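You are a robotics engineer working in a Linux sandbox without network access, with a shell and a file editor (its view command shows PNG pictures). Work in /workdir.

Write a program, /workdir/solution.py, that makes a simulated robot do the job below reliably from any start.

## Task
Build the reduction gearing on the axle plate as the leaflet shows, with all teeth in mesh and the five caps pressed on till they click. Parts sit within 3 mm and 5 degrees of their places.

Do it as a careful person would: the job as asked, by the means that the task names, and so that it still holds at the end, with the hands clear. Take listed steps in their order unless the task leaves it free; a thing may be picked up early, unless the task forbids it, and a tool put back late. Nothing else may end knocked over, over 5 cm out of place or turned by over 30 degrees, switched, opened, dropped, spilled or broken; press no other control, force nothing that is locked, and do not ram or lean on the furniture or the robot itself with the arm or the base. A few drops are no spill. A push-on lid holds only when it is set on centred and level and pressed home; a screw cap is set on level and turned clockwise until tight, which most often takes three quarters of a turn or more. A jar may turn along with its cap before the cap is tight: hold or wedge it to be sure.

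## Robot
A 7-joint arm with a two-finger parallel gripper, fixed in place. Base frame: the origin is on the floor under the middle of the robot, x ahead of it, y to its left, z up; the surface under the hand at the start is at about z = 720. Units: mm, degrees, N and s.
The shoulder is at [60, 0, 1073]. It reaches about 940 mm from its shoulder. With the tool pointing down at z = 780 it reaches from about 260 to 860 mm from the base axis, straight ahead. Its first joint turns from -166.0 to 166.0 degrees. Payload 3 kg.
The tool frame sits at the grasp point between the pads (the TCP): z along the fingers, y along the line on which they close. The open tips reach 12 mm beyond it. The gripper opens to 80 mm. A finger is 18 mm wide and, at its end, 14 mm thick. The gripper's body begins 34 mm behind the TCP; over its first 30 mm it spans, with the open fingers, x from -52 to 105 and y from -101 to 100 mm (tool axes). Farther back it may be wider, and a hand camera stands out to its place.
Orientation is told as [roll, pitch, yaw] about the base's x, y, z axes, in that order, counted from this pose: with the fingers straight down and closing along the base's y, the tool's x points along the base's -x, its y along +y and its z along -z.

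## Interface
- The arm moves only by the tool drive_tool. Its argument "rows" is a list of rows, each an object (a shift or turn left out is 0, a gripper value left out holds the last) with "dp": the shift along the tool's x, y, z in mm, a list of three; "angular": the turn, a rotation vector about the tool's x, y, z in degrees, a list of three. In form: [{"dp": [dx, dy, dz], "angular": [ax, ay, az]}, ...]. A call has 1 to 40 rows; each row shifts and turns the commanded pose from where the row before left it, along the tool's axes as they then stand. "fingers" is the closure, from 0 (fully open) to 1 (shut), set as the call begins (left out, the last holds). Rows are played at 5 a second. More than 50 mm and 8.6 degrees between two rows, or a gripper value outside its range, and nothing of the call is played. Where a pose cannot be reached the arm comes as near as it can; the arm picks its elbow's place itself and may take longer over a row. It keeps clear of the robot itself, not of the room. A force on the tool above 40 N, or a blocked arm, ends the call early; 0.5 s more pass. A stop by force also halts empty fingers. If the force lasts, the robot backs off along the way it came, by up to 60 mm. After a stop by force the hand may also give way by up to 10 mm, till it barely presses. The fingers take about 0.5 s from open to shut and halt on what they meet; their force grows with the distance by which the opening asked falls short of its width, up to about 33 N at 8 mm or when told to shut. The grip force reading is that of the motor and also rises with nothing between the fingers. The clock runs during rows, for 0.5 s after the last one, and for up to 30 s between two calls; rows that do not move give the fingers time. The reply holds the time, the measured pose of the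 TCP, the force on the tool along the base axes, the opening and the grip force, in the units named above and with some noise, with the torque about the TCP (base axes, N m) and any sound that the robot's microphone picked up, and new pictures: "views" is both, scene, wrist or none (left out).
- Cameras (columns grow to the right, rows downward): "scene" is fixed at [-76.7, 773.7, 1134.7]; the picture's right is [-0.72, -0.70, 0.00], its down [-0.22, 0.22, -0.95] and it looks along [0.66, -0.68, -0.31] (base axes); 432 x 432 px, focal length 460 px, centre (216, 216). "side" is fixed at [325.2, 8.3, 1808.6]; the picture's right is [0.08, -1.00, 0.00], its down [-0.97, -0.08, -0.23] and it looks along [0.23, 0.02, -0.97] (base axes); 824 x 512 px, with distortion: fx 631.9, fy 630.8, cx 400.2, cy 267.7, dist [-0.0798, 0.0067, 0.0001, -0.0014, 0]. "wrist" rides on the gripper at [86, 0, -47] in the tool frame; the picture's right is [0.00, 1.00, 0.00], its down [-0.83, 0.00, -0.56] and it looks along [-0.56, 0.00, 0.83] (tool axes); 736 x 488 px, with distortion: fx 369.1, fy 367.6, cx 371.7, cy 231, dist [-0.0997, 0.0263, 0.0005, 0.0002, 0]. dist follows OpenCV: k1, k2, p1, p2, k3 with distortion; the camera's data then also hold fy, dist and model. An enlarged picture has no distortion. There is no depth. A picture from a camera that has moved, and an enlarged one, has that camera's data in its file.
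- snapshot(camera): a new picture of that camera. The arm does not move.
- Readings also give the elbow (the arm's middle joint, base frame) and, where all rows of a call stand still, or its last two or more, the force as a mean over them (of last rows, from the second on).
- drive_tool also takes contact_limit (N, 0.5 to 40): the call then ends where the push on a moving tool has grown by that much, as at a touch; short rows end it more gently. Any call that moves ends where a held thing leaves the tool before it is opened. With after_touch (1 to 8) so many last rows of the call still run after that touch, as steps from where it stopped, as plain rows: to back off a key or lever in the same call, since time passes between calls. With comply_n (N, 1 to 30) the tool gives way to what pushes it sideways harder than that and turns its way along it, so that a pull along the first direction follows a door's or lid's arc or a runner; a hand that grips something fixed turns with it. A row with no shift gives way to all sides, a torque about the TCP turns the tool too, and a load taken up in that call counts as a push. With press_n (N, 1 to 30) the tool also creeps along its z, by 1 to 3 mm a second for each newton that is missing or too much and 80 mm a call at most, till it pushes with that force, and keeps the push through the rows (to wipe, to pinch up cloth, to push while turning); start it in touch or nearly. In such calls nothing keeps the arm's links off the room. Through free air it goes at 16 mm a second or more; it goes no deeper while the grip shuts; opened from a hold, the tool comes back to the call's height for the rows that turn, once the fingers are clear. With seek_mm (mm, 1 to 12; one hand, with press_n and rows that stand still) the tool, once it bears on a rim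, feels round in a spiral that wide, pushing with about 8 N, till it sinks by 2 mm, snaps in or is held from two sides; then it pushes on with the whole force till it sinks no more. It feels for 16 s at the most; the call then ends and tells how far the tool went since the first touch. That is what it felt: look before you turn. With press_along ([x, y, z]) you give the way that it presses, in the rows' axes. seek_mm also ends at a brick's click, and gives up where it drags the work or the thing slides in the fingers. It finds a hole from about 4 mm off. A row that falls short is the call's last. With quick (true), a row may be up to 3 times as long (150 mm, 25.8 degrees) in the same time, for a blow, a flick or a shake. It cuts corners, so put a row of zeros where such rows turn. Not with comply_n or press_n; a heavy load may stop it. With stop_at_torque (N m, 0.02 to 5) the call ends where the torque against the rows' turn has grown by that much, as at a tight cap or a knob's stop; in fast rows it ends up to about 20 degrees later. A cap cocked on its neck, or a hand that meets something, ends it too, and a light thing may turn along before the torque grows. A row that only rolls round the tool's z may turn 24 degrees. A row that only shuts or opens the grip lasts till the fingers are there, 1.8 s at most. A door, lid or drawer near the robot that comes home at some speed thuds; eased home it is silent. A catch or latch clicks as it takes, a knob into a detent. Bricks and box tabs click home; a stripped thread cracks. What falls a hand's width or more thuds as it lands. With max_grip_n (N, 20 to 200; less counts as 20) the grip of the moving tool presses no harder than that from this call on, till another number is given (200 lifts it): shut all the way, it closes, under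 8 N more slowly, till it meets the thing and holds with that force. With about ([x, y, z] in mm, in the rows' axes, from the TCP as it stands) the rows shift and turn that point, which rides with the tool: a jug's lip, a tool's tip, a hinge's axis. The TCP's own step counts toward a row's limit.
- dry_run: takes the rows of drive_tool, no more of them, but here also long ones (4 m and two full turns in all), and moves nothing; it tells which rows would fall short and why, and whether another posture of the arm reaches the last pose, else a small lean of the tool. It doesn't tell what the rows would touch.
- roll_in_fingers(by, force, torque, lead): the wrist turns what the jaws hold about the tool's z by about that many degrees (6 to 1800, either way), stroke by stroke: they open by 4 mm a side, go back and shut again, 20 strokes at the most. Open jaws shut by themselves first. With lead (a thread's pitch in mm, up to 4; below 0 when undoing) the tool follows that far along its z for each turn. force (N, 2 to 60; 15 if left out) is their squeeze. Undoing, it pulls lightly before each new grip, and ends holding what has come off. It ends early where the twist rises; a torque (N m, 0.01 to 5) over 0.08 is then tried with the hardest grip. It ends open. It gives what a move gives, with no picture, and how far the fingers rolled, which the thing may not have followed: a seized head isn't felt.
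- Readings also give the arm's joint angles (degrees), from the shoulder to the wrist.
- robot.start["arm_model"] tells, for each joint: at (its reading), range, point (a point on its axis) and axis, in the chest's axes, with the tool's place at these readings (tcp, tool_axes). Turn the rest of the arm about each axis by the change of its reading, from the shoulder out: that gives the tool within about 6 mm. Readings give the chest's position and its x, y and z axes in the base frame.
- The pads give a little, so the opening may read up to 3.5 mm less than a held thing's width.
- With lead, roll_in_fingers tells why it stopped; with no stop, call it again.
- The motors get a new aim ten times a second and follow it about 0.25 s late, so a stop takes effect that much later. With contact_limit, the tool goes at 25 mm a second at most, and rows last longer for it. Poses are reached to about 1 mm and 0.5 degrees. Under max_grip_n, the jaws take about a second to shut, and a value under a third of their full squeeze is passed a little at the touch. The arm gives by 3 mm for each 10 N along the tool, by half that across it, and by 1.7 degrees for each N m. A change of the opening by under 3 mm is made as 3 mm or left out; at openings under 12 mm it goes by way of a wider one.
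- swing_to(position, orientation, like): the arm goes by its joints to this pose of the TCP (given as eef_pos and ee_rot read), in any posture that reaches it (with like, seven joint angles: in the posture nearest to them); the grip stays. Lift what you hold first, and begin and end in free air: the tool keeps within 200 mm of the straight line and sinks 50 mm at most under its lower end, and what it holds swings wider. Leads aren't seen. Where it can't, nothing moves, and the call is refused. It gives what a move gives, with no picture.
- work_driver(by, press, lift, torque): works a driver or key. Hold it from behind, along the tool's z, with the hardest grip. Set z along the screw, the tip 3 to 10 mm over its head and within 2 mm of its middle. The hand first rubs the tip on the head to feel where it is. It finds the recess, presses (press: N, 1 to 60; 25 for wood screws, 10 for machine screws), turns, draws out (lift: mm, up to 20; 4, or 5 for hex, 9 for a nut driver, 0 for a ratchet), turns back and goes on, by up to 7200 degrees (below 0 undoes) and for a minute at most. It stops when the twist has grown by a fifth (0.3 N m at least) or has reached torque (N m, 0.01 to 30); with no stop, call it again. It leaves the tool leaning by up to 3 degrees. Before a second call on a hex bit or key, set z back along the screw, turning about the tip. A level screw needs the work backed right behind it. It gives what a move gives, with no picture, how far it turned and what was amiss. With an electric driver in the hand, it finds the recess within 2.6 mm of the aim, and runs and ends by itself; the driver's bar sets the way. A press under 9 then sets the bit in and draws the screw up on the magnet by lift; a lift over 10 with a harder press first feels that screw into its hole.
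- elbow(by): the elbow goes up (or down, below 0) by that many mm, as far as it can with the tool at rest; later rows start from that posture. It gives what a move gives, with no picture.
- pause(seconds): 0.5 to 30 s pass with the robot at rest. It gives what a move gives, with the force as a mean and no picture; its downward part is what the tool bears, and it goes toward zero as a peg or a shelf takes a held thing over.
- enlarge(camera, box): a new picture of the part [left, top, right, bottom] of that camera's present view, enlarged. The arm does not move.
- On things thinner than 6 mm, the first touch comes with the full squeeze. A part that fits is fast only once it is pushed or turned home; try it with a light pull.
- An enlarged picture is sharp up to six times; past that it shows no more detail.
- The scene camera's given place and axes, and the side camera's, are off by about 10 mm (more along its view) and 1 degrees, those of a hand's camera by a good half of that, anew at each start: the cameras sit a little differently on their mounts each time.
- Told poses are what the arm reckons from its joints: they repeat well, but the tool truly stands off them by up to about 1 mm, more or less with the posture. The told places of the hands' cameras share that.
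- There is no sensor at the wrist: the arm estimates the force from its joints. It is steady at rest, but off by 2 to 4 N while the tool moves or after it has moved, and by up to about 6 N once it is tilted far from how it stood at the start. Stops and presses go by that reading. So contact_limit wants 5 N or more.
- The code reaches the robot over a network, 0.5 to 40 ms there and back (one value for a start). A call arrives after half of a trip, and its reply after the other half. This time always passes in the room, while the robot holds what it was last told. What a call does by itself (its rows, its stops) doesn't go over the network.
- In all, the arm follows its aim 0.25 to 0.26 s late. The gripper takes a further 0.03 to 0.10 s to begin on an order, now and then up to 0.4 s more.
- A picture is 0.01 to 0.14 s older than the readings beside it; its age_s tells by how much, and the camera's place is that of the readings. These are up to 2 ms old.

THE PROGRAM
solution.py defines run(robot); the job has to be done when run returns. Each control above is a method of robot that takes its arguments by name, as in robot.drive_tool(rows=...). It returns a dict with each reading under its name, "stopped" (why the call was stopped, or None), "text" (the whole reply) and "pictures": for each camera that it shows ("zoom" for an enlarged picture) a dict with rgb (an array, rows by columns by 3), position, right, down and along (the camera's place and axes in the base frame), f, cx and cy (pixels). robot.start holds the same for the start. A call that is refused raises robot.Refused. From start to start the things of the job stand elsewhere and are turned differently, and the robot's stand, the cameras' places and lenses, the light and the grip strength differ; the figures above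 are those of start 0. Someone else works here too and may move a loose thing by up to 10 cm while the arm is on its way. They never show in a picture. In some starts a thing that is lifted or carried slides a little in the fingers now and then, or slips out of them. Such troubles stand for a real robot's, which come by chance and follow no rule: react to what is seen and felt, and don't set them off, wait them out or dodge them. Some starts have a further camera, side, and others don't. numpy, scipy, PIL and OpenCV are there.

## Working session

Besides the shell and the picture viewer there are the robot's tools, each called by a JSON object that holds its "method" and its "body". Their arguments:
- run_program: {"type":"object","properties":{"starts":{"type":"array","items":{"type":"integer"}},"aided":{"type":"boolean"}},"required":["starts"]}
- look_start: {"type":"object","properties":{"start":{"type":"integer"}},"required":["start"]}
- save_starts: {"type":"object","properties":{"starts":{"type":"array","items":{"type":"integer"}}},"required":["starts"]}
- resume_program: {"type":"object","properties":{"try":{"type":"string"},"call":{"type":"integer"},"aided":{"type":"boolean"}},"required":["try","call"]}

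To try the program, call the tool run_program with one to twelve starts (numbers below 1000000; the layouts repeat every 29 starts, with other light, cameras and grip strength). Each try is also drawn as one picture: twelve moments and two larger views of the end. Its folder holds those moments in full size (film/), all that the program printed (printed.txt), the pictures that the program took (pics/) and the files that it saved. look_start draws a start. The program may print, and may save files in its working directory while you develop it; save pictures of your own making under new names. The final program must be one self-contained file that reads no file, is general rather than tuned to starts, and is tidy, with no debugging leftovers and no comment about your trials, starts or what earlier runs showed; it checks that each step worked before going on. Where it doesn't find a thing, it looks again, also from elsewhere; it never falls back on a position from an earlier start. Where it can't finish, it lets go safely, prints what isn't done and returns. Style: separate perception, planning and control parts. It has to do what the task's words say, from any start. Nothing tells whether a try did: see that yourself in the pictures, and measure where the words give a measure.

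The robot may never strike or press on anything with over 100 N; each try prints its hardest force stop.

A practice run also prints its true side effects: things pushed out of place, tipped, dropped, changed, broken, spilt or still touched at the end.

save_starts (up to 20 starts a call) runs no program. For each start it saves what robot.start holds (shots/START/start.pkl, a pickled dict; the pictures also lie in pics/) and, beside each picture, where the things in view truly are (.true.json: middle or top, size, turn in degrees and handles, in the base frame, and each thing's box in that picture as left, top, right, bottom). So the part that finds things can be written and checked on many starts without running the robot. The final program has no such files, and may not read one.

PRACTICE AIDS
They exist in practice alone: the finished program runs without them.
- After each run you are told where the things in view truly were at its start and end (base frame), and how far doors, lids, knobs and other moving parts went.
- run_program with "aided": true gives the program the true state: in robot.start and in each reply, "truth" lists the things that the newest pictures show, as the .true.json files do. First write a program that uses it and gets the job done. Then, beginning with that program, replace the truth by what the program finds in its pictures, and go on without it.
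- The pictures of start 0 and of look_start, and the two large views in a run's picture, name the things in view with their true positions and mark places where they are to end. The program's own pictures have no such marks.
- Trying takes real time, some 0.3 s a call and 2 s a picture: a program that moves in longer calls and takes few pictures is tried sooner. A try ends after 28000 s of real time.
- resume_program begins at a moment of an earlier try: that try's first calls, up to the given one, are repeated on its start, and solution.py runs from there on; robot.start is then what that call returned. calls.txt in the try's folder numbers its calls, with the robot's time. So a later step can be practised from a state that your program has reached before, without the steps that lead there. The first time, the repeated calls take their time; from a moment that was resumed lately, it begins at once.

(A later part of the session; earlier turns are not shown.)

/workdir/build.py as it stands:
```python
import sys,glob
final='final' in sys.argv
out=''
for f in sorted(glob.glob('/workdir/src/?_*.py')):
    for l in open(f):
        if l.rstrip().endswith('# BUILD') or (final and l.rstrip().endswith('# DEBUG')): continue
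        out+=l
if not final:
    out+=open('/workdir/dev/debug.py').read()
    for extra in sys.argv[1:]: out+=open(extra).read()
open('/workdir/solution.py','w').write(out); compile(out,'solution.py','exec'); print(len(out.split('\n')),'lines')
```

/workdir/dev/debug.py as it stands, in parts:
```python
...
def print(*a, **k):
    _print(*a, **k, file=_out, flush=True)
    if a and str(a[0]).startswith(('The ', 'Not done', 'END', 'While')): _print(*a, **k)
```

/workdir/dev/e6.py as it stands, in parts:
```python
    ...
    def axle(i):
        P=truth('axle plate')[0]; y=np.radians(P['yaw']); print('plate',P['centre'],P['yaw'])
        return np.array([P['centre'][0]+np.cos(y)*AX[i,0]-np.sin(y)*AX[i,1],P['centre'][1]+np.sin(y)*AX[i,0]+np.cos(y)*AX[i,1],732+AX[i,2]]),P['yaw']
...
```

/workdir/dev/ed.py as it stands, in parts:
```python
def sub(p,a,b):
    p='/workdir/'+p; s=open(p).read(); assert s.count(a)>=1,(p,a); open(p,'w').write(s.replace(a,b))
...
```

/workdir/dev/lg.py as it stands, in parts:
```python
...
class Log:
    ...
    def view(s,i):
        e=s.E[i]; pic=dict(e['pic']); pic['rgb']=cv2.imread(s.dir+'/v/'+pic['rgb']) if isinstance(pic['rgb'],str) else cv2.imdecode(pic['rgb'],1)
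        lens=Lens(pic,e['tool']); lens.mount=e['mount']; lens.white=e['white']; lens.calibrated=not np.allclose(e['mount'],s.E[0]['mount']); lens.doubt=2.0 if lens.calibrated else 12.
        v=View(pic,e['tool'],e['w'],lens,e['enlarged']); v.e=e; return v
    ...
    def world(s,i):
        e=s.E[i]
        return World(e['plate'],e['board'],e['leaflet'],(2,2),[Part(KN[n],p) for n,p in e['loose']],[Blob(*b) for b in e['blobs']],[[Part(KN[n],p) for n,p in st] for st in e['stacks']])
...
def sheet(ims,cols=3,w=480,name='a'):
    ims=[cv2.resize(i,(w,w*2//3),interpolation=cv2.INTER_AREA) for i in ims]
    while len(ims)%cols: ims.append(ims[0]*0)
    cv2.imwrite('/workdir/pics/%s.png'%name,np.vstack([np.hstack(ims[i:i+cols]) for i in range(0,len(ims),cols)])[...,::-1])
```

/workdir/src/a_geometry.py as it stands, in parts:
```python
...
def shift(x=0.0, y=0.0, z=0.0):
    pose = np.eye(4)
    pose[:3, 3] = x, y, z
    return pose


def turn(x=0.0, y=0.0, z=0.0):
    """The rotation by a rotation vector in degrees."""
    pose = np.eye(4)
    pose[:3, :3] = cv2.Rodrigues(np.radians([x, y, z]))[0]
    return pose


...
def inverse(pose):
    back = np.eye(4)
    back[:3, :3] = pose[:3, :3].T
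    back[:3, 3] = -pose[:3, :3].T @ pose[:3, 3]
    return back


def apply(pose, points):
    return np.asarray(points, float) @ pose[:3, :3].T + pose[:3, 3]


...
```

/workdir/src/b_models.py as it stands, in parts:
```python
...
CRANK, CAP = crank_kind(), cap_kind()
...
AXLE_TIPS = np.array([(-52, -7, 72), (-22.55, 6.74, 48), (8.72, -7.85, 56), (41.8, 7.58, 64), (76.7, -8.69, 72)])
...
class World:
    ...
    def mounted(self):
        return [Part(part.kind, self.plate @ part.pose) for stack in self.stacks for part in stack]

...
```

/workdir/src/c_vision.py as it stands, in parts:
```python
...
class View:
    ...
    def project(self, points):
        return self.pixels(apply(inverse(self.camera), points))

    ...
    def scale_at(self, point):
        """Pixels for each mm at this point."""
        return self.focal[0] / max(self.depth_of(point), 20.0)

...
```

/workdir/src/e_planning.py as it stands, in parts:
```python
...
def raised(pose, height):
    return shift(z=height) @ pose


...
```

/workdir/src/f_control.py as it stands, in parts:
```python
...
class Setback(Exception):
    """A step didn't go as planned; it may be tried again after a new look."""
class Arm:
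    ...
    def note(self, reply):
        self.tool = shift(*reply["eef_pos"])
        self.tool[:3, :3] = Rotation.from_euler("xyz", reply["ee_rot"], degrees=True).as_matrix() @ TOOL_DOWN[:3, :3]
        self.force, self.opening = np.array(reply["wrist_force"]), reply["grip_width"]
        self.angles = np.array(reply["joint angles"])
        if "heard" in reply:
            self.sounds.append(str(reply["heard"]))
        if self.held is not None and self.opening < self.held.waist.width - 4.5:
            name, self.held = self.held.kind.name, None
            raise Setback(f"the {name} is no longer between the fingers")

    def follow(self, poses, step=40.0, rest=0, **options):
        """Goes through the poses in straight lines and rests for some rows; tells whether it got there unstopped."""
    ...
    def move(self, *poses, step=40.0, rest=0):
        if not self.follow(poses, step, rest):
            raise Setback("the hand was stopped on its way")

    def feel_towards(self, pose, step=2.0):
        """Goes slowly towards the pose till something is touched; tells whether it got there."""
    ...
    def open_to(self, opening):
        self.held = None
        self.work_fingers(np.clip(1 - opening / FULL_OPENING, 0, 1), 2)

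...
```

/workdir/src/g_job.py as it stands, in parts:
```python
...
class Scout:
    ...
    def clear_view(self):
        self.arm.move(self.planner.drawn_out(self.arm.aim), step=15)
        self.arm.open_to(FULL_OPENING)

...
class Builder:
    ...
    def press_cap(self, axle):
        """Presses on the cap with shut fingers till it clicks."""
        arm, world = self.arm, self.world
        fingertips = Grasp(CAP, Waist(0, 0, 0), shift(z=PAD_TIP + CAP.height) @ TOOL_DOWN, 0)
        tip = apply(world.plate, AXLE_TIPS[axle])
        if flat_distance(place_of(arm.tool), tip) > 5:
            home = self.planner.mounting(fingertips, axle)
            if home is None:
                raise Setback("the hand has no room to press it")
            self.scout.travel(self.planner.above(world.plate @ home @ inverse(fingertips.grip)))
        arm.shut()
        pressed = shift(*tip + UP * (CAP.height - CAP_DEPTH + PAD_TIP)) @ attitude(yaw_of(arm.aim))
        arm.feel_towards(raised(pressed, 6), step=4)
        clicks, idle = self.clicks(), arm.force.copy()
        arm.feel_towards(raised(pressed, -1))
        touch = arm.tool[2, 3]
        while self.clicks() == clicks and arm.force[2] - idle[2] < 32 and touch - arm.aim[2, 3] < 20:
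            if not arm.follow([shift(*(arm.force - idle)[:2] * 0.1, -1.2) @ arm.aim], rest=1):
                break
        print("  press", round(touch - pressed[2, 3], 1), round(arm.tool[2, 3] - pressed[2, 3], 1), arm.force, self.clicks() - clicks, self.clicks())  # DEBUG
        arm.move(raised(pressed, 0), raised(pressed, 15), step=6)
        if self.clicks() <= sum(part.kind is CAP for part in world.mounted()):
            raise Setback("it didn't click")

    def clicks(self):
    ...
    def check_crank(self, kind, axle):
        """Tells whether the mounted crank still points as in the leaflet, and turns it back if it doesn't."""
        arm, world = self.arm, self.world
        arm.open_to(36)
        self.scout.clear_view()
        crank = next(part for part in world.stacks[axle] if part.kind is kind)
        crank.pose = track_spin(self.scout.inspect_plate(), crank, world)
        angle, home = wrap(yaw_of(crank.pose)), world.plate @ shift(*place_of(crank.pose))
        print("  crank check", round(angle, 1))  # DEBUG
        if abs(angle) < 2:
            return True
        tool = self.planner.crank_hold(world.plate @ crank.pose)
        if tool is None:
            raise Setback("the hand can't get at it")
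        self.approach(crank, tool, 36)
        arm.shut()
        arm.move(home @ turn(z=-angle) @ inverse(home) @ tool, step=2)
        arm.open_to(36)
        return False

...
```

```bash
cd /workdir && cat dev/debug.py; cat runs/030_start174/printed.txt | tail -5 | cut -c1-600; cat src/b_models.py | sed -n 1,214p
```

```text
import os, pickle, sys, time, traceback
np.set_printoptions(suppress=True, linewidth=200, legacy='1.25')
_log = []; _B = []
_view_of, _note = Arm.view_of, Arm.note
def _vo(self, picture, enlarged):
    v = _view_of(self, picture, enlarged); w = _B[0].world
    pic = dict(picture); pic['rgb'] = 'v%04d.png' % len(_log); os.makedirs('v', exist_ok=True); cv2.imwrite('v/' + pic['rgb'], v.rgb)
    _log.append(dict(tag=sys._getframe(2).f_code.co_name, pic=pic, tool=v.tool, w=self.opening, hand=v.hand, enlarged=enlarged, mount=self.lens.mount, white=self.lens.white,
        held=self.held and (self.held.kind.name, self.held.grip), plate=w.plate, board=w.board, leaflet=w.leaflet, loose=[(p.kind.name, p.pose) for p in w.loose],
        stacks=[[(p.kind.name, p.pose) for p in s] for s in w.stacks], blobs=[(b.tint, b.points) for b in w.blobs], truth=_truth.get('t'), call=_truth.get('n')))
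    if enlarged and _log[-1]['tag'] != 'calibrate': print('#%d' % (len(_log) - 1), end=' ')
    return v
def _n(self, reply):
    s = reply.get('stopped')
    if s and 'as much as was asked' not in s: print('  STOP', s[:110], reply['eef_pos'], reply['wrist_force'])
    if 'heard' in reply: print('  HEARD', reply['heard'], reply['eef_pos'], reply['time_s'])
    return _note(self, reply)
Arm.view_of, Arm.note = _vo, _n
def _main(b): b.build()
_truth = {}
class _R:
    def __init__(self, r): self.r = r; self.start = r.start; self.Refused = r.Refused
    def __getattr__(self, n):
        f = getattr(self.r, n)
        def g(**k):
            rep = f(**k)
            if n in ('enlarge', 'snapshot'): _truth['t'] = rep.get('truth')
            _truth['n'] = _truth.get('n', 0) + 1
            return rep
        return g
def run(robot):
    robot = _R(robot)
    t0 = time.time(); _B.append(Builder(robot))
    try: _main(_B[0])
    except Exception: traceback.print_exc(file=sys.stdout)
    finally:
        st = {k: v for k, v in robot.start.items() if k != 'pictures'}
        pickle.dump(dict(views=_log, start=st), open('log.pkl', 'wb'))
        sys.stdout.flush()
    print('END left', len(_B[0].steps), 'views', len(_log), 'real %.0f cpu %.0f' % (time.time() - t0, time.process_time()), 'MB', __import__('resource').getrusage(0).ru_maxrss // 1024)
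_print = print; _out = open('out.txt', 'w')
def print(*a, **k):
    _print(*a, **k, file=_out, flush=True)
    if a and str(a[0]).startswith(('The ', 'Not done', 'END', 'While')): _print(*a, **k)
END left 0 views 171 real 1594 cpu 123 MB 372
from a_geometry import *  # BUILD


@dataclass(frozen=True, eq=False)
class Waist:
    """A stretch along the z axis of a frame in a part, on which the pads can close along the listed directions."""
    low: float
    high: float
    width: float
    directions: range = range(0, 360, 10)
    frame: np.ndarray = field(default_factory=shift)


def faces(radius, length):
    """The waist that a cylinder offers between its two ends."""
    return Waist(2 - radius, radius - 2, length, range(90, 360, 180), shift(z=length / 2) @ turn(x=90))


@dataclass(frozen=True, eq=False)
class Kind:
    """A sort of part. It is mounted by its first waist; period is the turn after which it looks the same."""
    name: str
    tint: str
    shape: Shape
    height: float
    waists: tuple
    teeth: int = 0
    period: float = 0.0
    reversible: bool = False

    @property
    def lump(self):
        """About how many cells the lump has as which it shows from afar."""
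        return 0.15 * len(self.shape.surface) ** 1.25


PINION_TEETH = 12


def spacer_kind(name, length):
    shape = Shape([Prism(circle(8), 0.6, length - 0.6), Prism(circle(7.4), 0, length)],
                  [rim(circle(4.2, 24), z) for z in (0, length)])
    return Kind(f"{name} spacer", "yellow", shape, length, (Waist(0, length, 16), faces(8, length)), reversible=True)


def gear_kind(tint, teeth):
    shape = Shape([Prism(toothed(teeth), 0, 6), Prism(toothed(PINION_TEETH), 6, 15)],
                  [rim(circle(3.2, 24), z) for z in (0, 15)])
    waists = (Waist(6, 15, 27.3, range(15, 360, 30)), Waist(0, 6, 2 * teeth + 3.8))
    return Kind(f"{tint} gear", tint, shape, 15, waists, teeth, 360 / np.gcd(teeth, PINION_TEETH))


def crank_kind():
    ends = np.vstack([circle(9, 28) + (16, 0), circle(7, 24) - (16, 0)]).astype(np.float32)
    lever = subdivide(cv2.convexHull(ends)[:, 0], 2.2)
    shape = Shape([Prism(toothed(PINION_TEETH), 0, 9), Prism(circle(8), 9, 33), Prism(lever, 33, 39, (-16, 0)),
                   Prism(circle(6, 24), 42, 56, (-32, 0), tinted=False),
                   Prism(circle(4, 12), 39, 58, (-32, 0), tinted=False, sharp=False)],
                  [rim(circle(3.2, 24), z) for z in (0, 39)])
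    waists = (Waist(22, 39, 18, range(90, 360, 180)), Waist(42, 56, 12, frame=shift(-32)), Waist(9, 33, 16))
    return Kind("hand crank", "black", shape, 39, waists, PINION_TEETH, 360)


def cap_kind():
    shape = Shape([Prism(circle(7.5), 0, 11.6), Prism(circle(6.2), 11.6, 12.7, sharp=False),
                   Prism(circle(4, 24), 12.7, 13.6, sharp=False)], [rim(circle(3.2, 24), 0), rim(circle(7.5), 8.3)])
    return Kind("axle cap", "black", shape, 14, (Waist(0, 12, 15), faces(7.5, 14)))


SHORT, MEDIUM, LONG, EXTRA_LONG = (spacer_kind(*entry) for entry in
                                   (("short", 10), ("medium", 18), ("long", 26), ("extra long", 34)))
GEARS = [gear_kind(*entry) for entry in (("red", 20), ("yellow", 22), ("green", 24), ("blue", 26))]
CRANK, CAP = crank_kind(), cap_kind()
KINDS = [SHORT, MEDIUM, LONG, EXTRA_LONG, *GEARS, CRANK, CAP]

# The leaflet's steps: which part goes on which axle.
STEPS = ([(kind, axle) for axle, kind in enumerate((SHORT, SHORT, MEDIUM, LONG, EXTRA_LONG))]
         + [(kind, axle) for axle, kind in enumerate(GEARS, start=1)] + [(CRANK, 0)]
         + [(CAP, axle) for axle in range(5)])

# Plate, board and leaflet have their origins on the table: under the middle, or at the middle of the foot.
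PLATE_SIZE, BOARD_SIZE = (220, 110, 12), (208, 108, 6)
AXLE_TIPS = np.array([(-52, -7, 72), (-22.55, 6.74, 48), (8.72, -7.85, 56), (41.8, 7.58, 64), (76.7, -8.69, 72)])
FIRST_SEAT, CAP_DEPTH = 13.0, 9.0
PEGS = list(product((-75, -5, 65), (-30, 26)))
LEAFLET_SIZE, LEAFLET_SLOPE = (307, 420), 60.0

SLAB = Shape([Prism(rectangle(*PLATE_SIZE[:2], 4), 0, PLATE_SIZE[2])])
AXLES = Shape([Prism(circle(3, 16), PLATE_SIZE[2], z - 1.5, (x, y)) for x, y, z in AXLE_TIPS]
              + [Prism(circle(1.8, 16), z - 1.5, z, (x, y), sharp=False) for x, y, z in AXLE_TIPS],
              [rim(circle(1.8, 12), z, (x, y)) for x, y, z in AXLE_TIPS])
BOARD = Shape([Prism(rectangle(*BOARD_SIZE[:2], 4), 0, BOARD_SIZE[2])])
BOARD_PEGS = Shape([Prism(circle(2.7, 12), 6, 30 if peg == PEGS[-1] else 16, peg) for peg in PEGS])
SHEET = Shape([Prism(rectangle(*LEAFLET_SIZE, 8), -0.3, 0, (LEAFLET_SIZE[0] / 2, 0))])

# The hand behind the fingers, as boxes (lowest and highest corner) in the tool's frame.
HAND_BOXES = np.array([[(-22, -101, -100), (22, 101, -34)], [(-52, -45, -100), (0, 45, -44)],
                       [(0, -25, -100), (98, 25, -51)], [(0, -25, -105), (111, 25, -68)],
                       [(-52, -52, -270), (52, 52, -100)]], float)
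PAD_HALF_WIDTH, PAD_BACK, PAD_TIP, FULL_OPENING = 9.0, -6.5, 12.0, 80.0


def finger_boxes(opening):
    """The two fingers as boxes in the tool's frame."""
    finger = np.array([[(-9, 0, PAD_BACK), (9, 14, PAD_TIP)], [(-10, 4, -14), (10, 20, PAD_BACK)],
                       [(-11, 8, -35), (11, 27, -14)]]) + (0, opening / 2, 0)
    return np.vstack([finger, np.sort(finger * (1, -1, 1), axis=1)])


def grown(boxes, margin):
    return boxes + np.multiply([[-1], [1]], margin)


def box_corners(boxes):
    return boxes[:, list(product((0, 1), repeat=3)), (0, 1, 2)]


def leaving_distance(boxes, points, directions):
    """How far each point has to go along its direction to have all boxes behind it."""
    steps = 1 / (np.atleast_2d(directions).T + 1e-9)
    starts, farthest = np.ascontiguousarray(points.T) * steps, np.full(len(points), -np.inf)
    for low, high in boxes[..., None] * steps:
        enter, leave = (np.minimum(low, high) - starts).max(axis=0), (np.maximum(low, high) - starts).min(axis=0)
        np.maximum(farthest, leave, out=farthest, where=enter < leave)
    return farthest


@dataclass(eq=False)
class Part:
    kind: Kind
    pose: np.ndarray

    @property
    def middle(self):
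        return apply(self.pose, self.kind.shape.middle)

    @property
    def points(self):
        return apply(self.pose, self.kind.shape.surface)


@dataclass(eq=False)
class Blob:
    """A lump of one colour that is not yet known as a part."""
    tint: str
    points: np.ndarray

    @property
    def middle(self):
        return self.points.mean(axis=0)


def points_of(things):
    return np.vstack([np.zeros((0, 3))] + [thing.points for thing in things])


@dataclass
class World:
    """Where things are. The poses of mounted parts, listed for each axle, are in the plate's frame."""
    plate: np.ndarray = None
    board: np.ndarray = None
    leaflet: np.ndarray = None
    leaflet_doubt: tuple = (0.0, 0.0)
    loose: list = field(default_factory=list)
    blobs: list = field(default_factory=list)
    stacks: list = field(default_factory=lambda: [[] for _ in AXLE_TIPS])

    def assembly(self):
        """The shapes on the plate, with their poses in its frame."""
        return [(SLAB, np.eye(4)), (AXLES, np.eye(4))] + [(part.kind.shape, part.pose)
                                                           for stack in self.stacks for part in stack]

    def mounted(self):
        return [Part(part.kind, self.plate @ part.pose) for stack in self.stacks for part in stack]

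    def gearing(self, other_than=None):
        """Points on the mounted gears, but for one of that colour."""
        return points_of(part for part in self.mounted() if part.kind in GEARS and part.kind.tint != other_than)

    def furniture(self):
        """The shapes that aren't parts, with their poses."""
        things = [(SLAB, self.plate), (AXLES, self.plate), (BOARD, self.board), (BOARD_PEGS, self.board)]
        if self.leaflet is not None:
            things.append((SHEET, self.leaflet @ turn(y=-LEAFLET_SLOPE)))
        return [(shape, pose) for shape, pose in things if pose is not None]

    def obstacles(self, without=None):
        """Points on all that stands up from the floors, and along the floors' edges."""
        things = points_of(thing for thing in self.loose + self.blobs + self.mounted() if thing is not without)
        return np.vstack([things] + [apply(pose, shape.surface) for shape, pose in self.furniture()])

    def on_plate(self, thing, margin=0.0):
        return (np.abs(apply(inverse(self.plate), thing.middle)[:2]) < np.divide(PLATE_SIZE[:2], 2) + margin).all()

    def floor(self, points, margin=0.0):
        """The height of the table, the board, the plate or the leaflet under each point."""
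        height = np.zeros(np.shape(points)[:-1])
        for pose, size in ((self.board, BOARD_SIZE), (self.plate, PLATE_SIZE)):
            if pose is not None:
                local = np.abs(apply(inverse(pose), points))
                over = (local[..., 0] < size[0] / 2 + margin) & (local[..., 1] < size[1] / 2 + margin)
                height = np.maximum(height, over * size[2])
        if self.leaflet is not None:
            local = apply(inverse(self.leaflet), points)
            in_front, beside = np.add(self.leaflet_doubt, margin)
            over = np.abs(local[..., 1]) < LEAFLET_SIZE[1] / 2 + beside
            height = np.maximum(height, over * (local[..., 0] + in_front) * np.tan(np.radians(LEAFLET_SLOPE)))
        return TABLE_Z + height

    def seat(self, kind, axle):
        """The pose in the plate's frame at which the next part on this axle is home."""
        x, y, tip = AXLE_TIPS[axle]
        stacked = FIRST_SEAT + sum(part.kind.height for part in self.stacks[axle])
        return shift(x, y, tip - CAP_DEPTH if kind is CAP else stacked)
```

```bash
cd /workdir && python - <<'E'
import sys; sys.path.insert(0,'dev')
from lg import *
L=Log('030_start174')
ims=[]
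for i in (167,168,169,170):
    v=L.view(i); w=L.world(170)
    tip=apply(w.plate,AXLE_TIPS[4]); p=v.project(tip); s=v.scale_at(tip)
    r=int(22*s); x,y=int(p[0]),int(p[1])
    im=v.rgb[max(0,y-r):y+r,max(0,x-int(1.5*r)):x+int(1.5*r)]
    ims.append((255*(im/255.)**0.6).astype(np.uint8))
    print(i,p,s)
ims=[cv2.resize(i,(600,400),interpolation=cv2.INTER_CUBIC) for i in ims]
sheet(ims,2,600)
E
```

```text
167 [368.32950454 291.86239676] 4.44594071583654
168 [457.54959204 107.81369971] 4.136458408672862
169 [151.93729493 276.34941628] 3.2654874933368063
170 [532.74798413 372.78563241] 2.8074681897554252
```

View /workdir/pics/a.png

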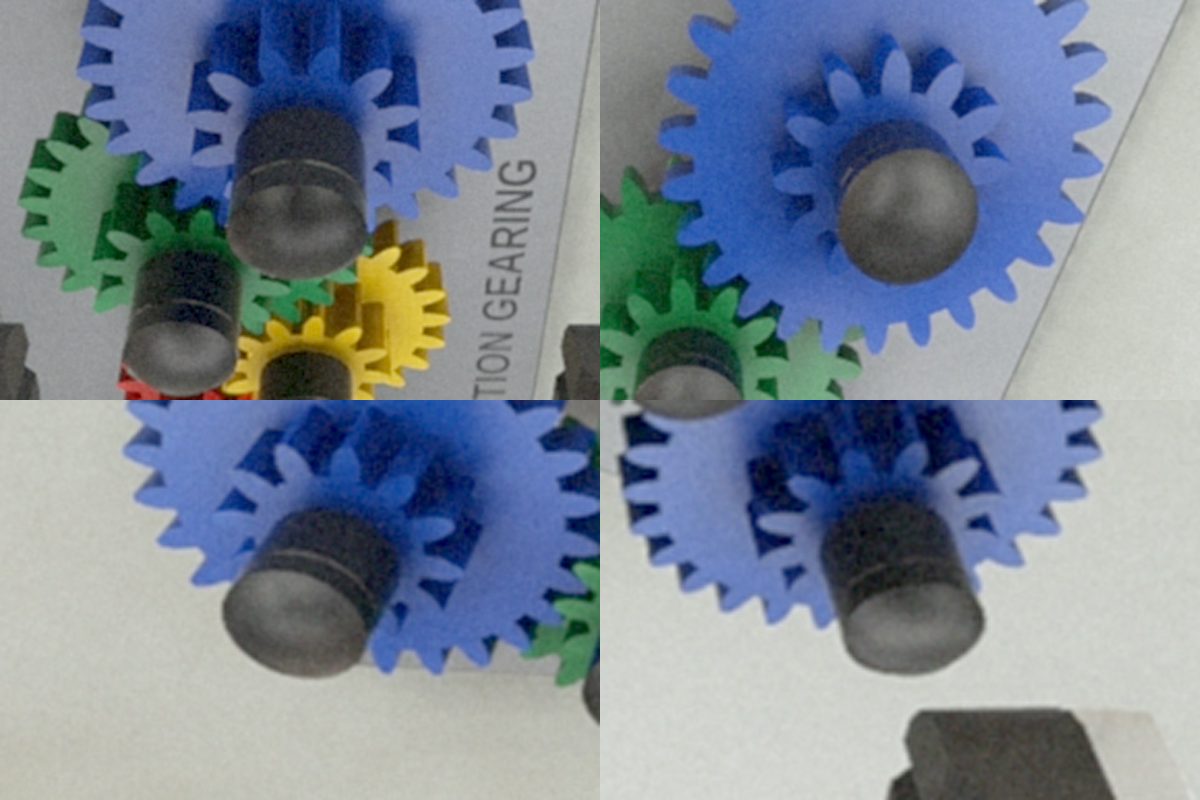

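```bash
cd /workdir && python - <<'E'
import sys; sys.path.insert(0,'dev')
from lg import *
L=Log('030_start149')
for i in range(100,106): e=L.E[i]; print(i,e['tag'],e['call'],e['w'],e['tool'][:3,3])
E
grep -n "def drawn_out" -A16 src/e_planning.py; grep -n "def lowest_on_axle" -A22 src/e_planning.py; grep -n "def above" -A12 src/e_planning.py; grep -n "def pad_contact" -A12 src/e_planning.py; cat runs/030_start149/printed.txt | cut -c1-400
```

```text
100 pick 469 45.2 [433.98547197 -43.42439017 773.50631554]
101 check_grip 478 25.7 [662.09311991 162.53215397 817.8409179 ]
102 check_plate 479 25.7 [662.09201255 162.53194293 817.84134081]
103 look_round 488 79.9 [ 283.27595515  256.68543762 1030.37436145]
104 look_round 492 79.9 [ 377.49663386  121.85320759 1030.42025373]
105 look_round 496 79.9 [ 397.83820541  -41.61901921 1030.55287773]
187:    def drawn_out(self, tool, held=None):
188-        """The pose at travelling height that the hand gets to by its way out."""
189-        return along_way_out(tool, max(0.0, self.lift_for_travel(tool, held)))
190-
191-    def posture(self, tool, obstacles):
192-        """The arm's posture at this pose if its wrist and forearm are clear there, else None."""
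193-        angles = self.kinematics.posture(tool)
194-        if angles is None:
195-            return None
196-        for centre in self.kinematics.wrist(angles):
197-            gap = np.linalg.norm(obstacles - centre, axis=1).min(initial=np.inf)
198-            if min(gap, centre[2] - self.world.floor(centre, 50)) < WRIST_ROOM:
199-                return None
200-        return angles
201-
202-    def high_route(self, start, goal, postures, held):
203-        """Poses from start to goal along the joints' own way, raised where that dips or nears the leaflet."""
305:    def lowest_on_axle(self, tool, held, axle):
306-        """The pose, raised if the hand itself would meet the axle's tip, the plate or a mounted part."""
307-        tool, boxes = self.over_tip(tool, axle), hand_boxes([held.waist.width], 1.0)
308-        lift = max(self.lift_over_floor(tool, boxes) + FIRST_SEAT + 0.5 - PLATE_SIZE[2],
309-                   self.lift_over_points(tool, boxes, self.obstacles_near(place_of(tool))))
310-        return raised(tool, np.clip(lift, 0, FREE_FALL + 1))
311-
312-    def workable(self, tool, obstacles, held):
313-        return all(self.posture(pose, obstacles) is not None for pose in (tool, self.above(tool, held)))
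314-
315-    @staticmethod
316-    def hand_attitudes(part, direct):
317-        """The ways to set the hand about a waist of the part, each with the least that it costs."""
318-        ways = []
319-        for waist in part.kind.waists[:1] if direct else part.kind.waists:
320-            middle = waist.frame @ shift(z=max(waist.high - 8, (waist.low + waist.high) / 2))
321-            for direction, pitch in product(waist.directions, [0] if direct else range(-180, 180, 4)):
322-                tool = part.pose @ middle @ attitude(direction - 90, pitch) @ shift(z=-(PAD_BACK + PAD_TIP) / 2)
323-                lean, roll = 180 - tilt_of(tool), np.degrees(np.arcsin(abs(tool[2, 1]) * 0.9999))
324-                if lean < 56 and roll < 32:
325-                    ways.append((0.04 * lean + 0.12 * roll, waist, tool))
326-        return sorted(ways, key=lambda way: way[0])
327-
184:    def above(self, tool, held=None):
185-        return raised(tool, max(0.0, self.lift_for_travel(tool, held)))
186-
187-    def drawn_out(self, tool, held=None):
188-        """The pose at travelling height that the hand gets to by its way out."""
189-        return along_way_out(tool, max(0.0, self.lift_for_travel(tool, held)))
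190-
191-    def posture(self, tool, obstacles):
192-        """The arm's posture at this pose if its wrist and forearm are clear there, else None."""
193-        angles = self.kinematics.posture(tool)
194-        if angles is None:
195-            return None
196-        for centre in self.kinematics.wrist(angles):
120:def pad_contact(waist, grip):
121-    """The length over which a waist lies well within the pads."""
122-    heights = np.arange(waist.low + 0.25, waist.high, 0.5)
123-    x, _, z = apply(grip @ waist.frame, np.outer(heights, UP)).T
124-    depth = np.minimum.reduce([PAD_HALF_WIDTH - np.abs(x), PAD_TIP - z, z - PAD_BACK])
125-    return float((depth / 3).clip(0, 1).sum() / 2)
126-
127-
128-def times_tried(tool, failed):
129-    return sum(np.trace(tool[:3, :3].T @ other[:3, :3]) > 2.8 for other in failed)
130-
131-
132-def meshing_spin(place, teeth, mate, mate_teeth):
The green gear for axle 4: the green gear is no longer between the fingers; looking again.
END left 0 views 160 real 1546 cpu 98 MB 332
```

```bash
cd /workdir && sed -n 476,490p runs/030_start149/calls.txt; cp solution.py /tmp/sol_keep.py; cat > solution.py <<'E'
def run(robot):
    s=robot.start; print(s['eef_pos'], s['grip_width'], s['wrist_force'], s.get('stopped'))
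    r=robot.pause(seconds=1.0); print(r['eef_pos'], r['grip_width'], r['wrist_force'])
    for i in range(4):
        r=robot.drive_tool(rows=[{"dp":[0,0,-8]},{"dp":[0,0,0]},{"dp":[0,0,0]}]); print(r['eef_pos'], r['grip_width'], r['wrist_force'], r.get('heard'), r['stopped'])
    open('/nonexistent')
E
```

```text
476 883.8 s drive_tool
477 884.8 s drive_tool
478 884.8 s enlarge
479 884.9 s enlarge
480 885.9 s drive_tool
481 886.6 s drive_tool
482 889.7 s drive_tool
483 890.8 s drive_tool
484 892.2 s drive_tool
485 892.9 s drive_tool
486 896.1 s drive_tool
487 897.5 s swing_to
488 897.6 s snapshot
489 898.3 s drive_tool
490 899.9 s drive_tool
```

{"method": "resume_program", "body": {"try": "030_start149", "call": 482}}

```text
start 149: the program crashed; ended at 896 s after 5 calls; force stops 0; side effects: gt base is still touched; gt green is still touched; picture: runs/031_start149/film.png
truly, at the start (base frame, mm): axle plate middle [654.0, 204.0, 756.0], turned -90.0 degrees; short spacer middle [549.0, 262.0, 725.0], turned 101.0 degrees; short spacer middle [783.0, 296.0, 725.0], turned -16.0 degrees; medium spacer middle [789.0, 463.0, 729.0], turned -33.0 degrees; long spacer middle [549.0, 193.0, 733.0], turned 20.0 degrees; extra long spacer middle [744.0, 286.0, 737.0], turned 54.0 degrees; hand crank middle [699.0, 603.0, 749.0], turned -1.0 degrees; red gear middle [797.0, 23.0, 727.0], turned -70.0 degrees; yellow gear middle [613.0, -189.0, 727.0], turned -24.0 degrees; green gear middle [434.0, -43.0, 727.0], turned 130.0 degrees; blue gear middle [765.0, 218.0, 727.0], turned -85.0 degrees; axle cap middle [715.0, -14.0, 727.0], turned 106.0 degrees; axle cap middle [697.0, -116.0, 727.0], turned -90.0 degrees; axle cap middle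 [476.0, 143.0, 727.0], turned -160.0 degrees; axle cap middle [749.0, 131.0, 727.0], turned 52.0 degrees; axle cap middle [733.0, 65.0, 727.0], turned -127.0 degrees
truly, at the end (base frame, mm): axle plate middle [655.0, 199.0, 778.0], turned -90.0 degrees; short spacer middle [647.0, 246.0, 749.0], turned 143.0 degrees; short spacer middle [662.0, 217.0, 755.0], turned -112.0 degrees; medium spacer middle [647.0, 187.0, 766.0], turned 158.0 degrees; long spacer middle [662.0, 155.0, 777.0], turned 172.0 degrees; extra long spacer middle [647.0, 123.0, 788.0], turned -159.0 degrees; hand crank middle [699.0, 603.0, 749.0], turned -1.0 degrees; red gear middle [662.0, 219.0, 767.0], turned -22.0 degrees; yellow gear middle [647.0, 191.0, 782.0], turned 73.0 degrees; green gear middle [662.0, 160.0, 797.0], turned -174.0 degrees; blue gear middle [765.0, 218.0, 727.0], turned -85.0 degrees; axle cap middle [715.0, -14.0, 727.0], turned 106.0 degrees; axle cap middle [697.0, -116.0, 727.0], turned -90.0 degrees; axle cap middle [476.0, 143.0, 727.0], turned -160.0 degrees; axle cap middle [749.0, 131.0, 727.0], turned 52.0 degrees; axle cap middle [733.0, 65.0, 727.0], turned -127.0 degrees
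[662.1, 163.0, 786.5] 5.9 [-0.4, -1.0, -0.7] stopped in row 13: the held thing left the tool; the commanded pose is now the measured one
[662.1, 163.0, 786.5] 5.9 [-0.5, -0.6, -0.9]
[661.5, 163.2, 788.7] 5.9 [-0.7, -1.2, -15.8] None None
[662.1, 163.4, 797.3] 5.9 [-0.5, 0.0, -16.5] None None
[662.0, 163.3, 810.4] 5.9 [0.4, 1.5, -17.4] None None
[662.6, 163.1, 818.9] 5.9 [0.6, -0.4, -18.2] None None
Traceback (most recent call last):
  File "solution.py", line 6, in run
    open('/nonexistent')
    ~~~~^^^^^^^^^^^^^^^^
FileNotFoundError: [Errno 2] No such file or directory: '/nonexistent'
```

```bash
cd /workdir && cat dev/ed.py && python - <<'E'
import sys; sys.path.insert(0,'dev')
from ed import *
sub(F,'''            name, self.held = self.held.kind.name, None
            raise Setback(f"the {name} is no longer between the fingers")
''','''            self.give_up_hold()

    def give_up_hold(self):
        """Opens the fingers again after a part has left them, since they may have shut on an axle."""
        lost = self.held
        self.open_to(lost.waist.width)
        raise Setback(f"the {lost.kind.name} is no longer between the fingers")
''')
sub(G,'''        clicks, idle = self.clicks(), arm.force.copy()
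        arm.feel_towards(raised(pressed, -1))
        touch = arm.tool[2, 3]
        while self.clicks() == clicks and arm.force[2] - idle[2] < 32 and touch - arm.aim[2, 3] < 20:
            if not arm.follow([shift(*(arm.force - idle)[:2] * 0.1, -1.2) @ arm.aim], rest=1):
                break
''','''        idle = arm.force.copy()
        arm.feel_towards(raised(pressed, -1))
        touch, clicks = arm.tool[2, 3], self.clicks()
        while arm.force[2] - idle[2] < 32 and touch - arm.aim[2, 3] < 20:
            unstopped = arm.follow([shift(*(arm.force - idle)[:2] * 0.1, -1.2) @ arm.aim], rest=1)
            if not unstopped or self.clicks() > clicks and touch - arm.tool[2, 3] > 0.85:
                break
''')
sub(G,'''        if self.clicks() <= sum(part.kind is CAP for part in world.mounted()):
            raise Setback("it didn't click")
''','''        if not self.clicks():
            raise Setback("it didn't click")
        arm.sounds.clear()
''')
sub(G,'"""Presses on the cap with shut fingers till it clicks."""','"""Presses on the cap with shut fingers till it has clicked and sunk home."""')
sub(G,'''        arm.open_to(36)
        self.scout.clear_view()
''','''        self.scout.clear_view()
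''')
sub(G,'''        arm.move(home @ turn(z=-angle) @ inverse(home) @ tool, step=2)''','''        arm.follow([home @ turn(z=-angle) @ inverse(home) @ tool], step=2)''')
E
cat > solution.py <<'E'
def run(robot):
    s=robot.start; print(s['text'][:900])
    for i in range(14):
        r=robot.drive_tool(rows=[{"dp":[0,0,1.2]},{"dp":[0,0,0]}]); print(r['eef_pos'], r['grip_width'], r['wrist_force'], r.get('heard'), r['stopped'])
        if r['wrist_force'][2]>32 or r['stopped']: break
    robot.drive_tool(rows=[{"dp":[0,0,-6]}]*6)
    open('/nonexistent')
E
```

```text
def sub(p,a,b):
    p='/workdir/'+p; s=open(p).read(); assert s.count(a)>=1,(p,a); open(p,'w').write(s.replace(a,b))
def between(p,a,z,b):
    """replace from the start of a up to (not including) z"""
    p='/workdir/'+p; s=open(p).read(); assert s.count(a)==1,(p,a,s.count(a)); i=s.index(a); j=s.index(z,i+len(a)) if z else len(s); open(p,'w').write(s[:i]+b+s[j:])
A,B,C,D,P,F,G=['src/'+n for n in ('a_geometry.py','b_models.py','c_vision.py','d_finding.py','e_planning.py','f_control.py','g_job.py')]
```

{"method": "resume_program", "body": {"try": "030_start174", "call": 855}}

```text
start 174: the program crashed; ended at 1579 s after 11 calls; force stops 1, the hardest at 40 N; side effects: none; picture: runs/032_start174/film.png
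truly, at the start (base frame, mm): axle plate middle [517.0, 14.0, 756.0], turned 168.0 degrees; short spacer middle [457.0, 301.0, 725.0], turned 34.0 degrees; short spacer middle [799.0, 397.0, 725.0], turned 0.0 degrees; medium spacer middle [399.0, 217.0, 729.0], turned -32.0 degrees; long spacer middle [732.0, 316.0, 733.0], turned -176.0 degrees; extra long spacer middle [712.0, 257.0, 737.0], turned 126.0 degrees; hand crank middle [473.0, 458.0, 749.0], turned -24.0 degrees; red gear middle [655.0, -162.0, 727.0], turned 102.0 degrees; yellow gear middle [540.0, -154.0, 727.0], turned -30.0 degrees; green gear middle [669.0, -278.0, 727.0], turned -170.0 degrees; blue gear middle [690.0, 133.0, 727.0], turned 33.0 degrees; axle cap middle [563.0, 163.0, 727.0], turned -93.0 degrees; axle cap middle [760.0, 87.0, 727.0], turned 95.0 degrees; axle cap middle [707.0, -128.0, 727.0], turned 36.0 degrees; axle cap middle [701.0, -54.0, 727.0], turned -43.0 degrees; axle cap middle [535.0, 126.0, 727.0], turned 49.0 degrees
truly, at the end (base frame, mm): axle plate middle [517.0, 14.0, 756.0], turned 168.0 degrees; short spacer middle [570.0, 10.0, 738.0], turned -34.0 degrees; short spacer middle [538.0, 3.0, 738.0], turned -114.0 degrees; medium spacer middle [510.0, 24.0, 742.0], turned 156.0 degrees; long spacer middle [474.0, 15.0, 746.0], turned 163.0 degrees; extra long spacer middle [444.0, 38.0, 750.0], turned 132.0 degrees; hand crank middle [582.0, 8.0, 772.0], turned 168.0 degrees; red gear middle [538.0, 3.0, 750.0], turned 91.0 degrees; yellow gear middle [510.0, 23.0, 758.0], turned -49.0 degrees; green gear middle [475.0, 15.0, 766.0], turned -173.0 degrees; blue gear middle [444.0, 38.0, 774.0], turned 5.0 degrees; axle cap middle [538.0, 3.0,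 766.0], turned -147.0 degrees; axle cap middle [444.0, 38.0, 791.0], turned 58.0 degrees; axle cap middle [475.0, 15.0, 782.0], turned 11.0 degrees; axle cap middle [510.0, 23.0, 774.0], turned -68.0 degrees; axle cap middle [569.0, 10.0, 790.0], turned 0.0 degrees
time_s: 1568.6
eef_pos: [443.5, 37.9, 811.0]
ee_rot: [0.1, -0.2, -11.7]
wrist_force: [-0.3, 1.8, -0.5]
moment: [-0.11, -0.22, -0.29]
grip_width: 0.0
gripper_force: 20.8
joint angles: [14.3, 8.8, -7.4, 158.2, 5.3, 12.9, 13.4]
elbow: [188.1, 22.0, 1373.0]
joints allow a turn about the tool's z of: [150.0, -270.0]
chest position: [-0.0, 0.1, 1073.0]
chest axes: [[1.0, 0.0, 0.0], [0.0, 1.0, 0.0], [0.0, 0.0, 1.0]]
heard: snap
stops so far: 1, the hardest at 40 N
stopped in row 4: the force on the tool changed by as much as was asked; the commanded pose now lies on the row's line, as far along as the tool got
[443.8, 38.0, 810.8] 0.0 [-0.8, 1.0, 2.7] None None
[443.8, 38.0, 810.8] 0.0 [-1.7, 1.2, 5.3] None None
[443.8, 38.2, 810.8] 0.0 [-2.7, 1.8, 8.3] None None
[443.8, 38.3, 810.7] 0.0 [-4.6, 0.5, 14.1] None None
[443.9, 38.4, 810.7] 0.0 [-5.3, 0.6, 16.8] None None
[443.9, 38.3, 810.7] 0.0 [-6.9, 3.5, 19.9] None None
[443.9, 38.4, 810.7] 0.0 [-7.2, 0.7, 22.7] None None
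[443.9, 38.4, 810.6] 0.0 [-9.0, 3.8, 25.5] None None
[444.0, 38.4, 810.6] 0.0 [-10.3, 3.2, 30.9] None None
[444.0, 38.3, 810.5] 0.0 [-10.5, 0.4, 33.7] None None
Traceback (most recent call last):
  File "solution.py", line 7, in run
    open('/nonexistent')
    ~~~~^^^^^^^^^^^^^^^^
FileNotFoundError: [Errno 2] No such file or directory: '/nonexistent'
```

```bash
cd /workdir && python build.py && df -h . | tail -1 && du -sh runs
```

```text
2403 lines
/dev/vda        252G   12G   70G  15% /
10G	runs
```

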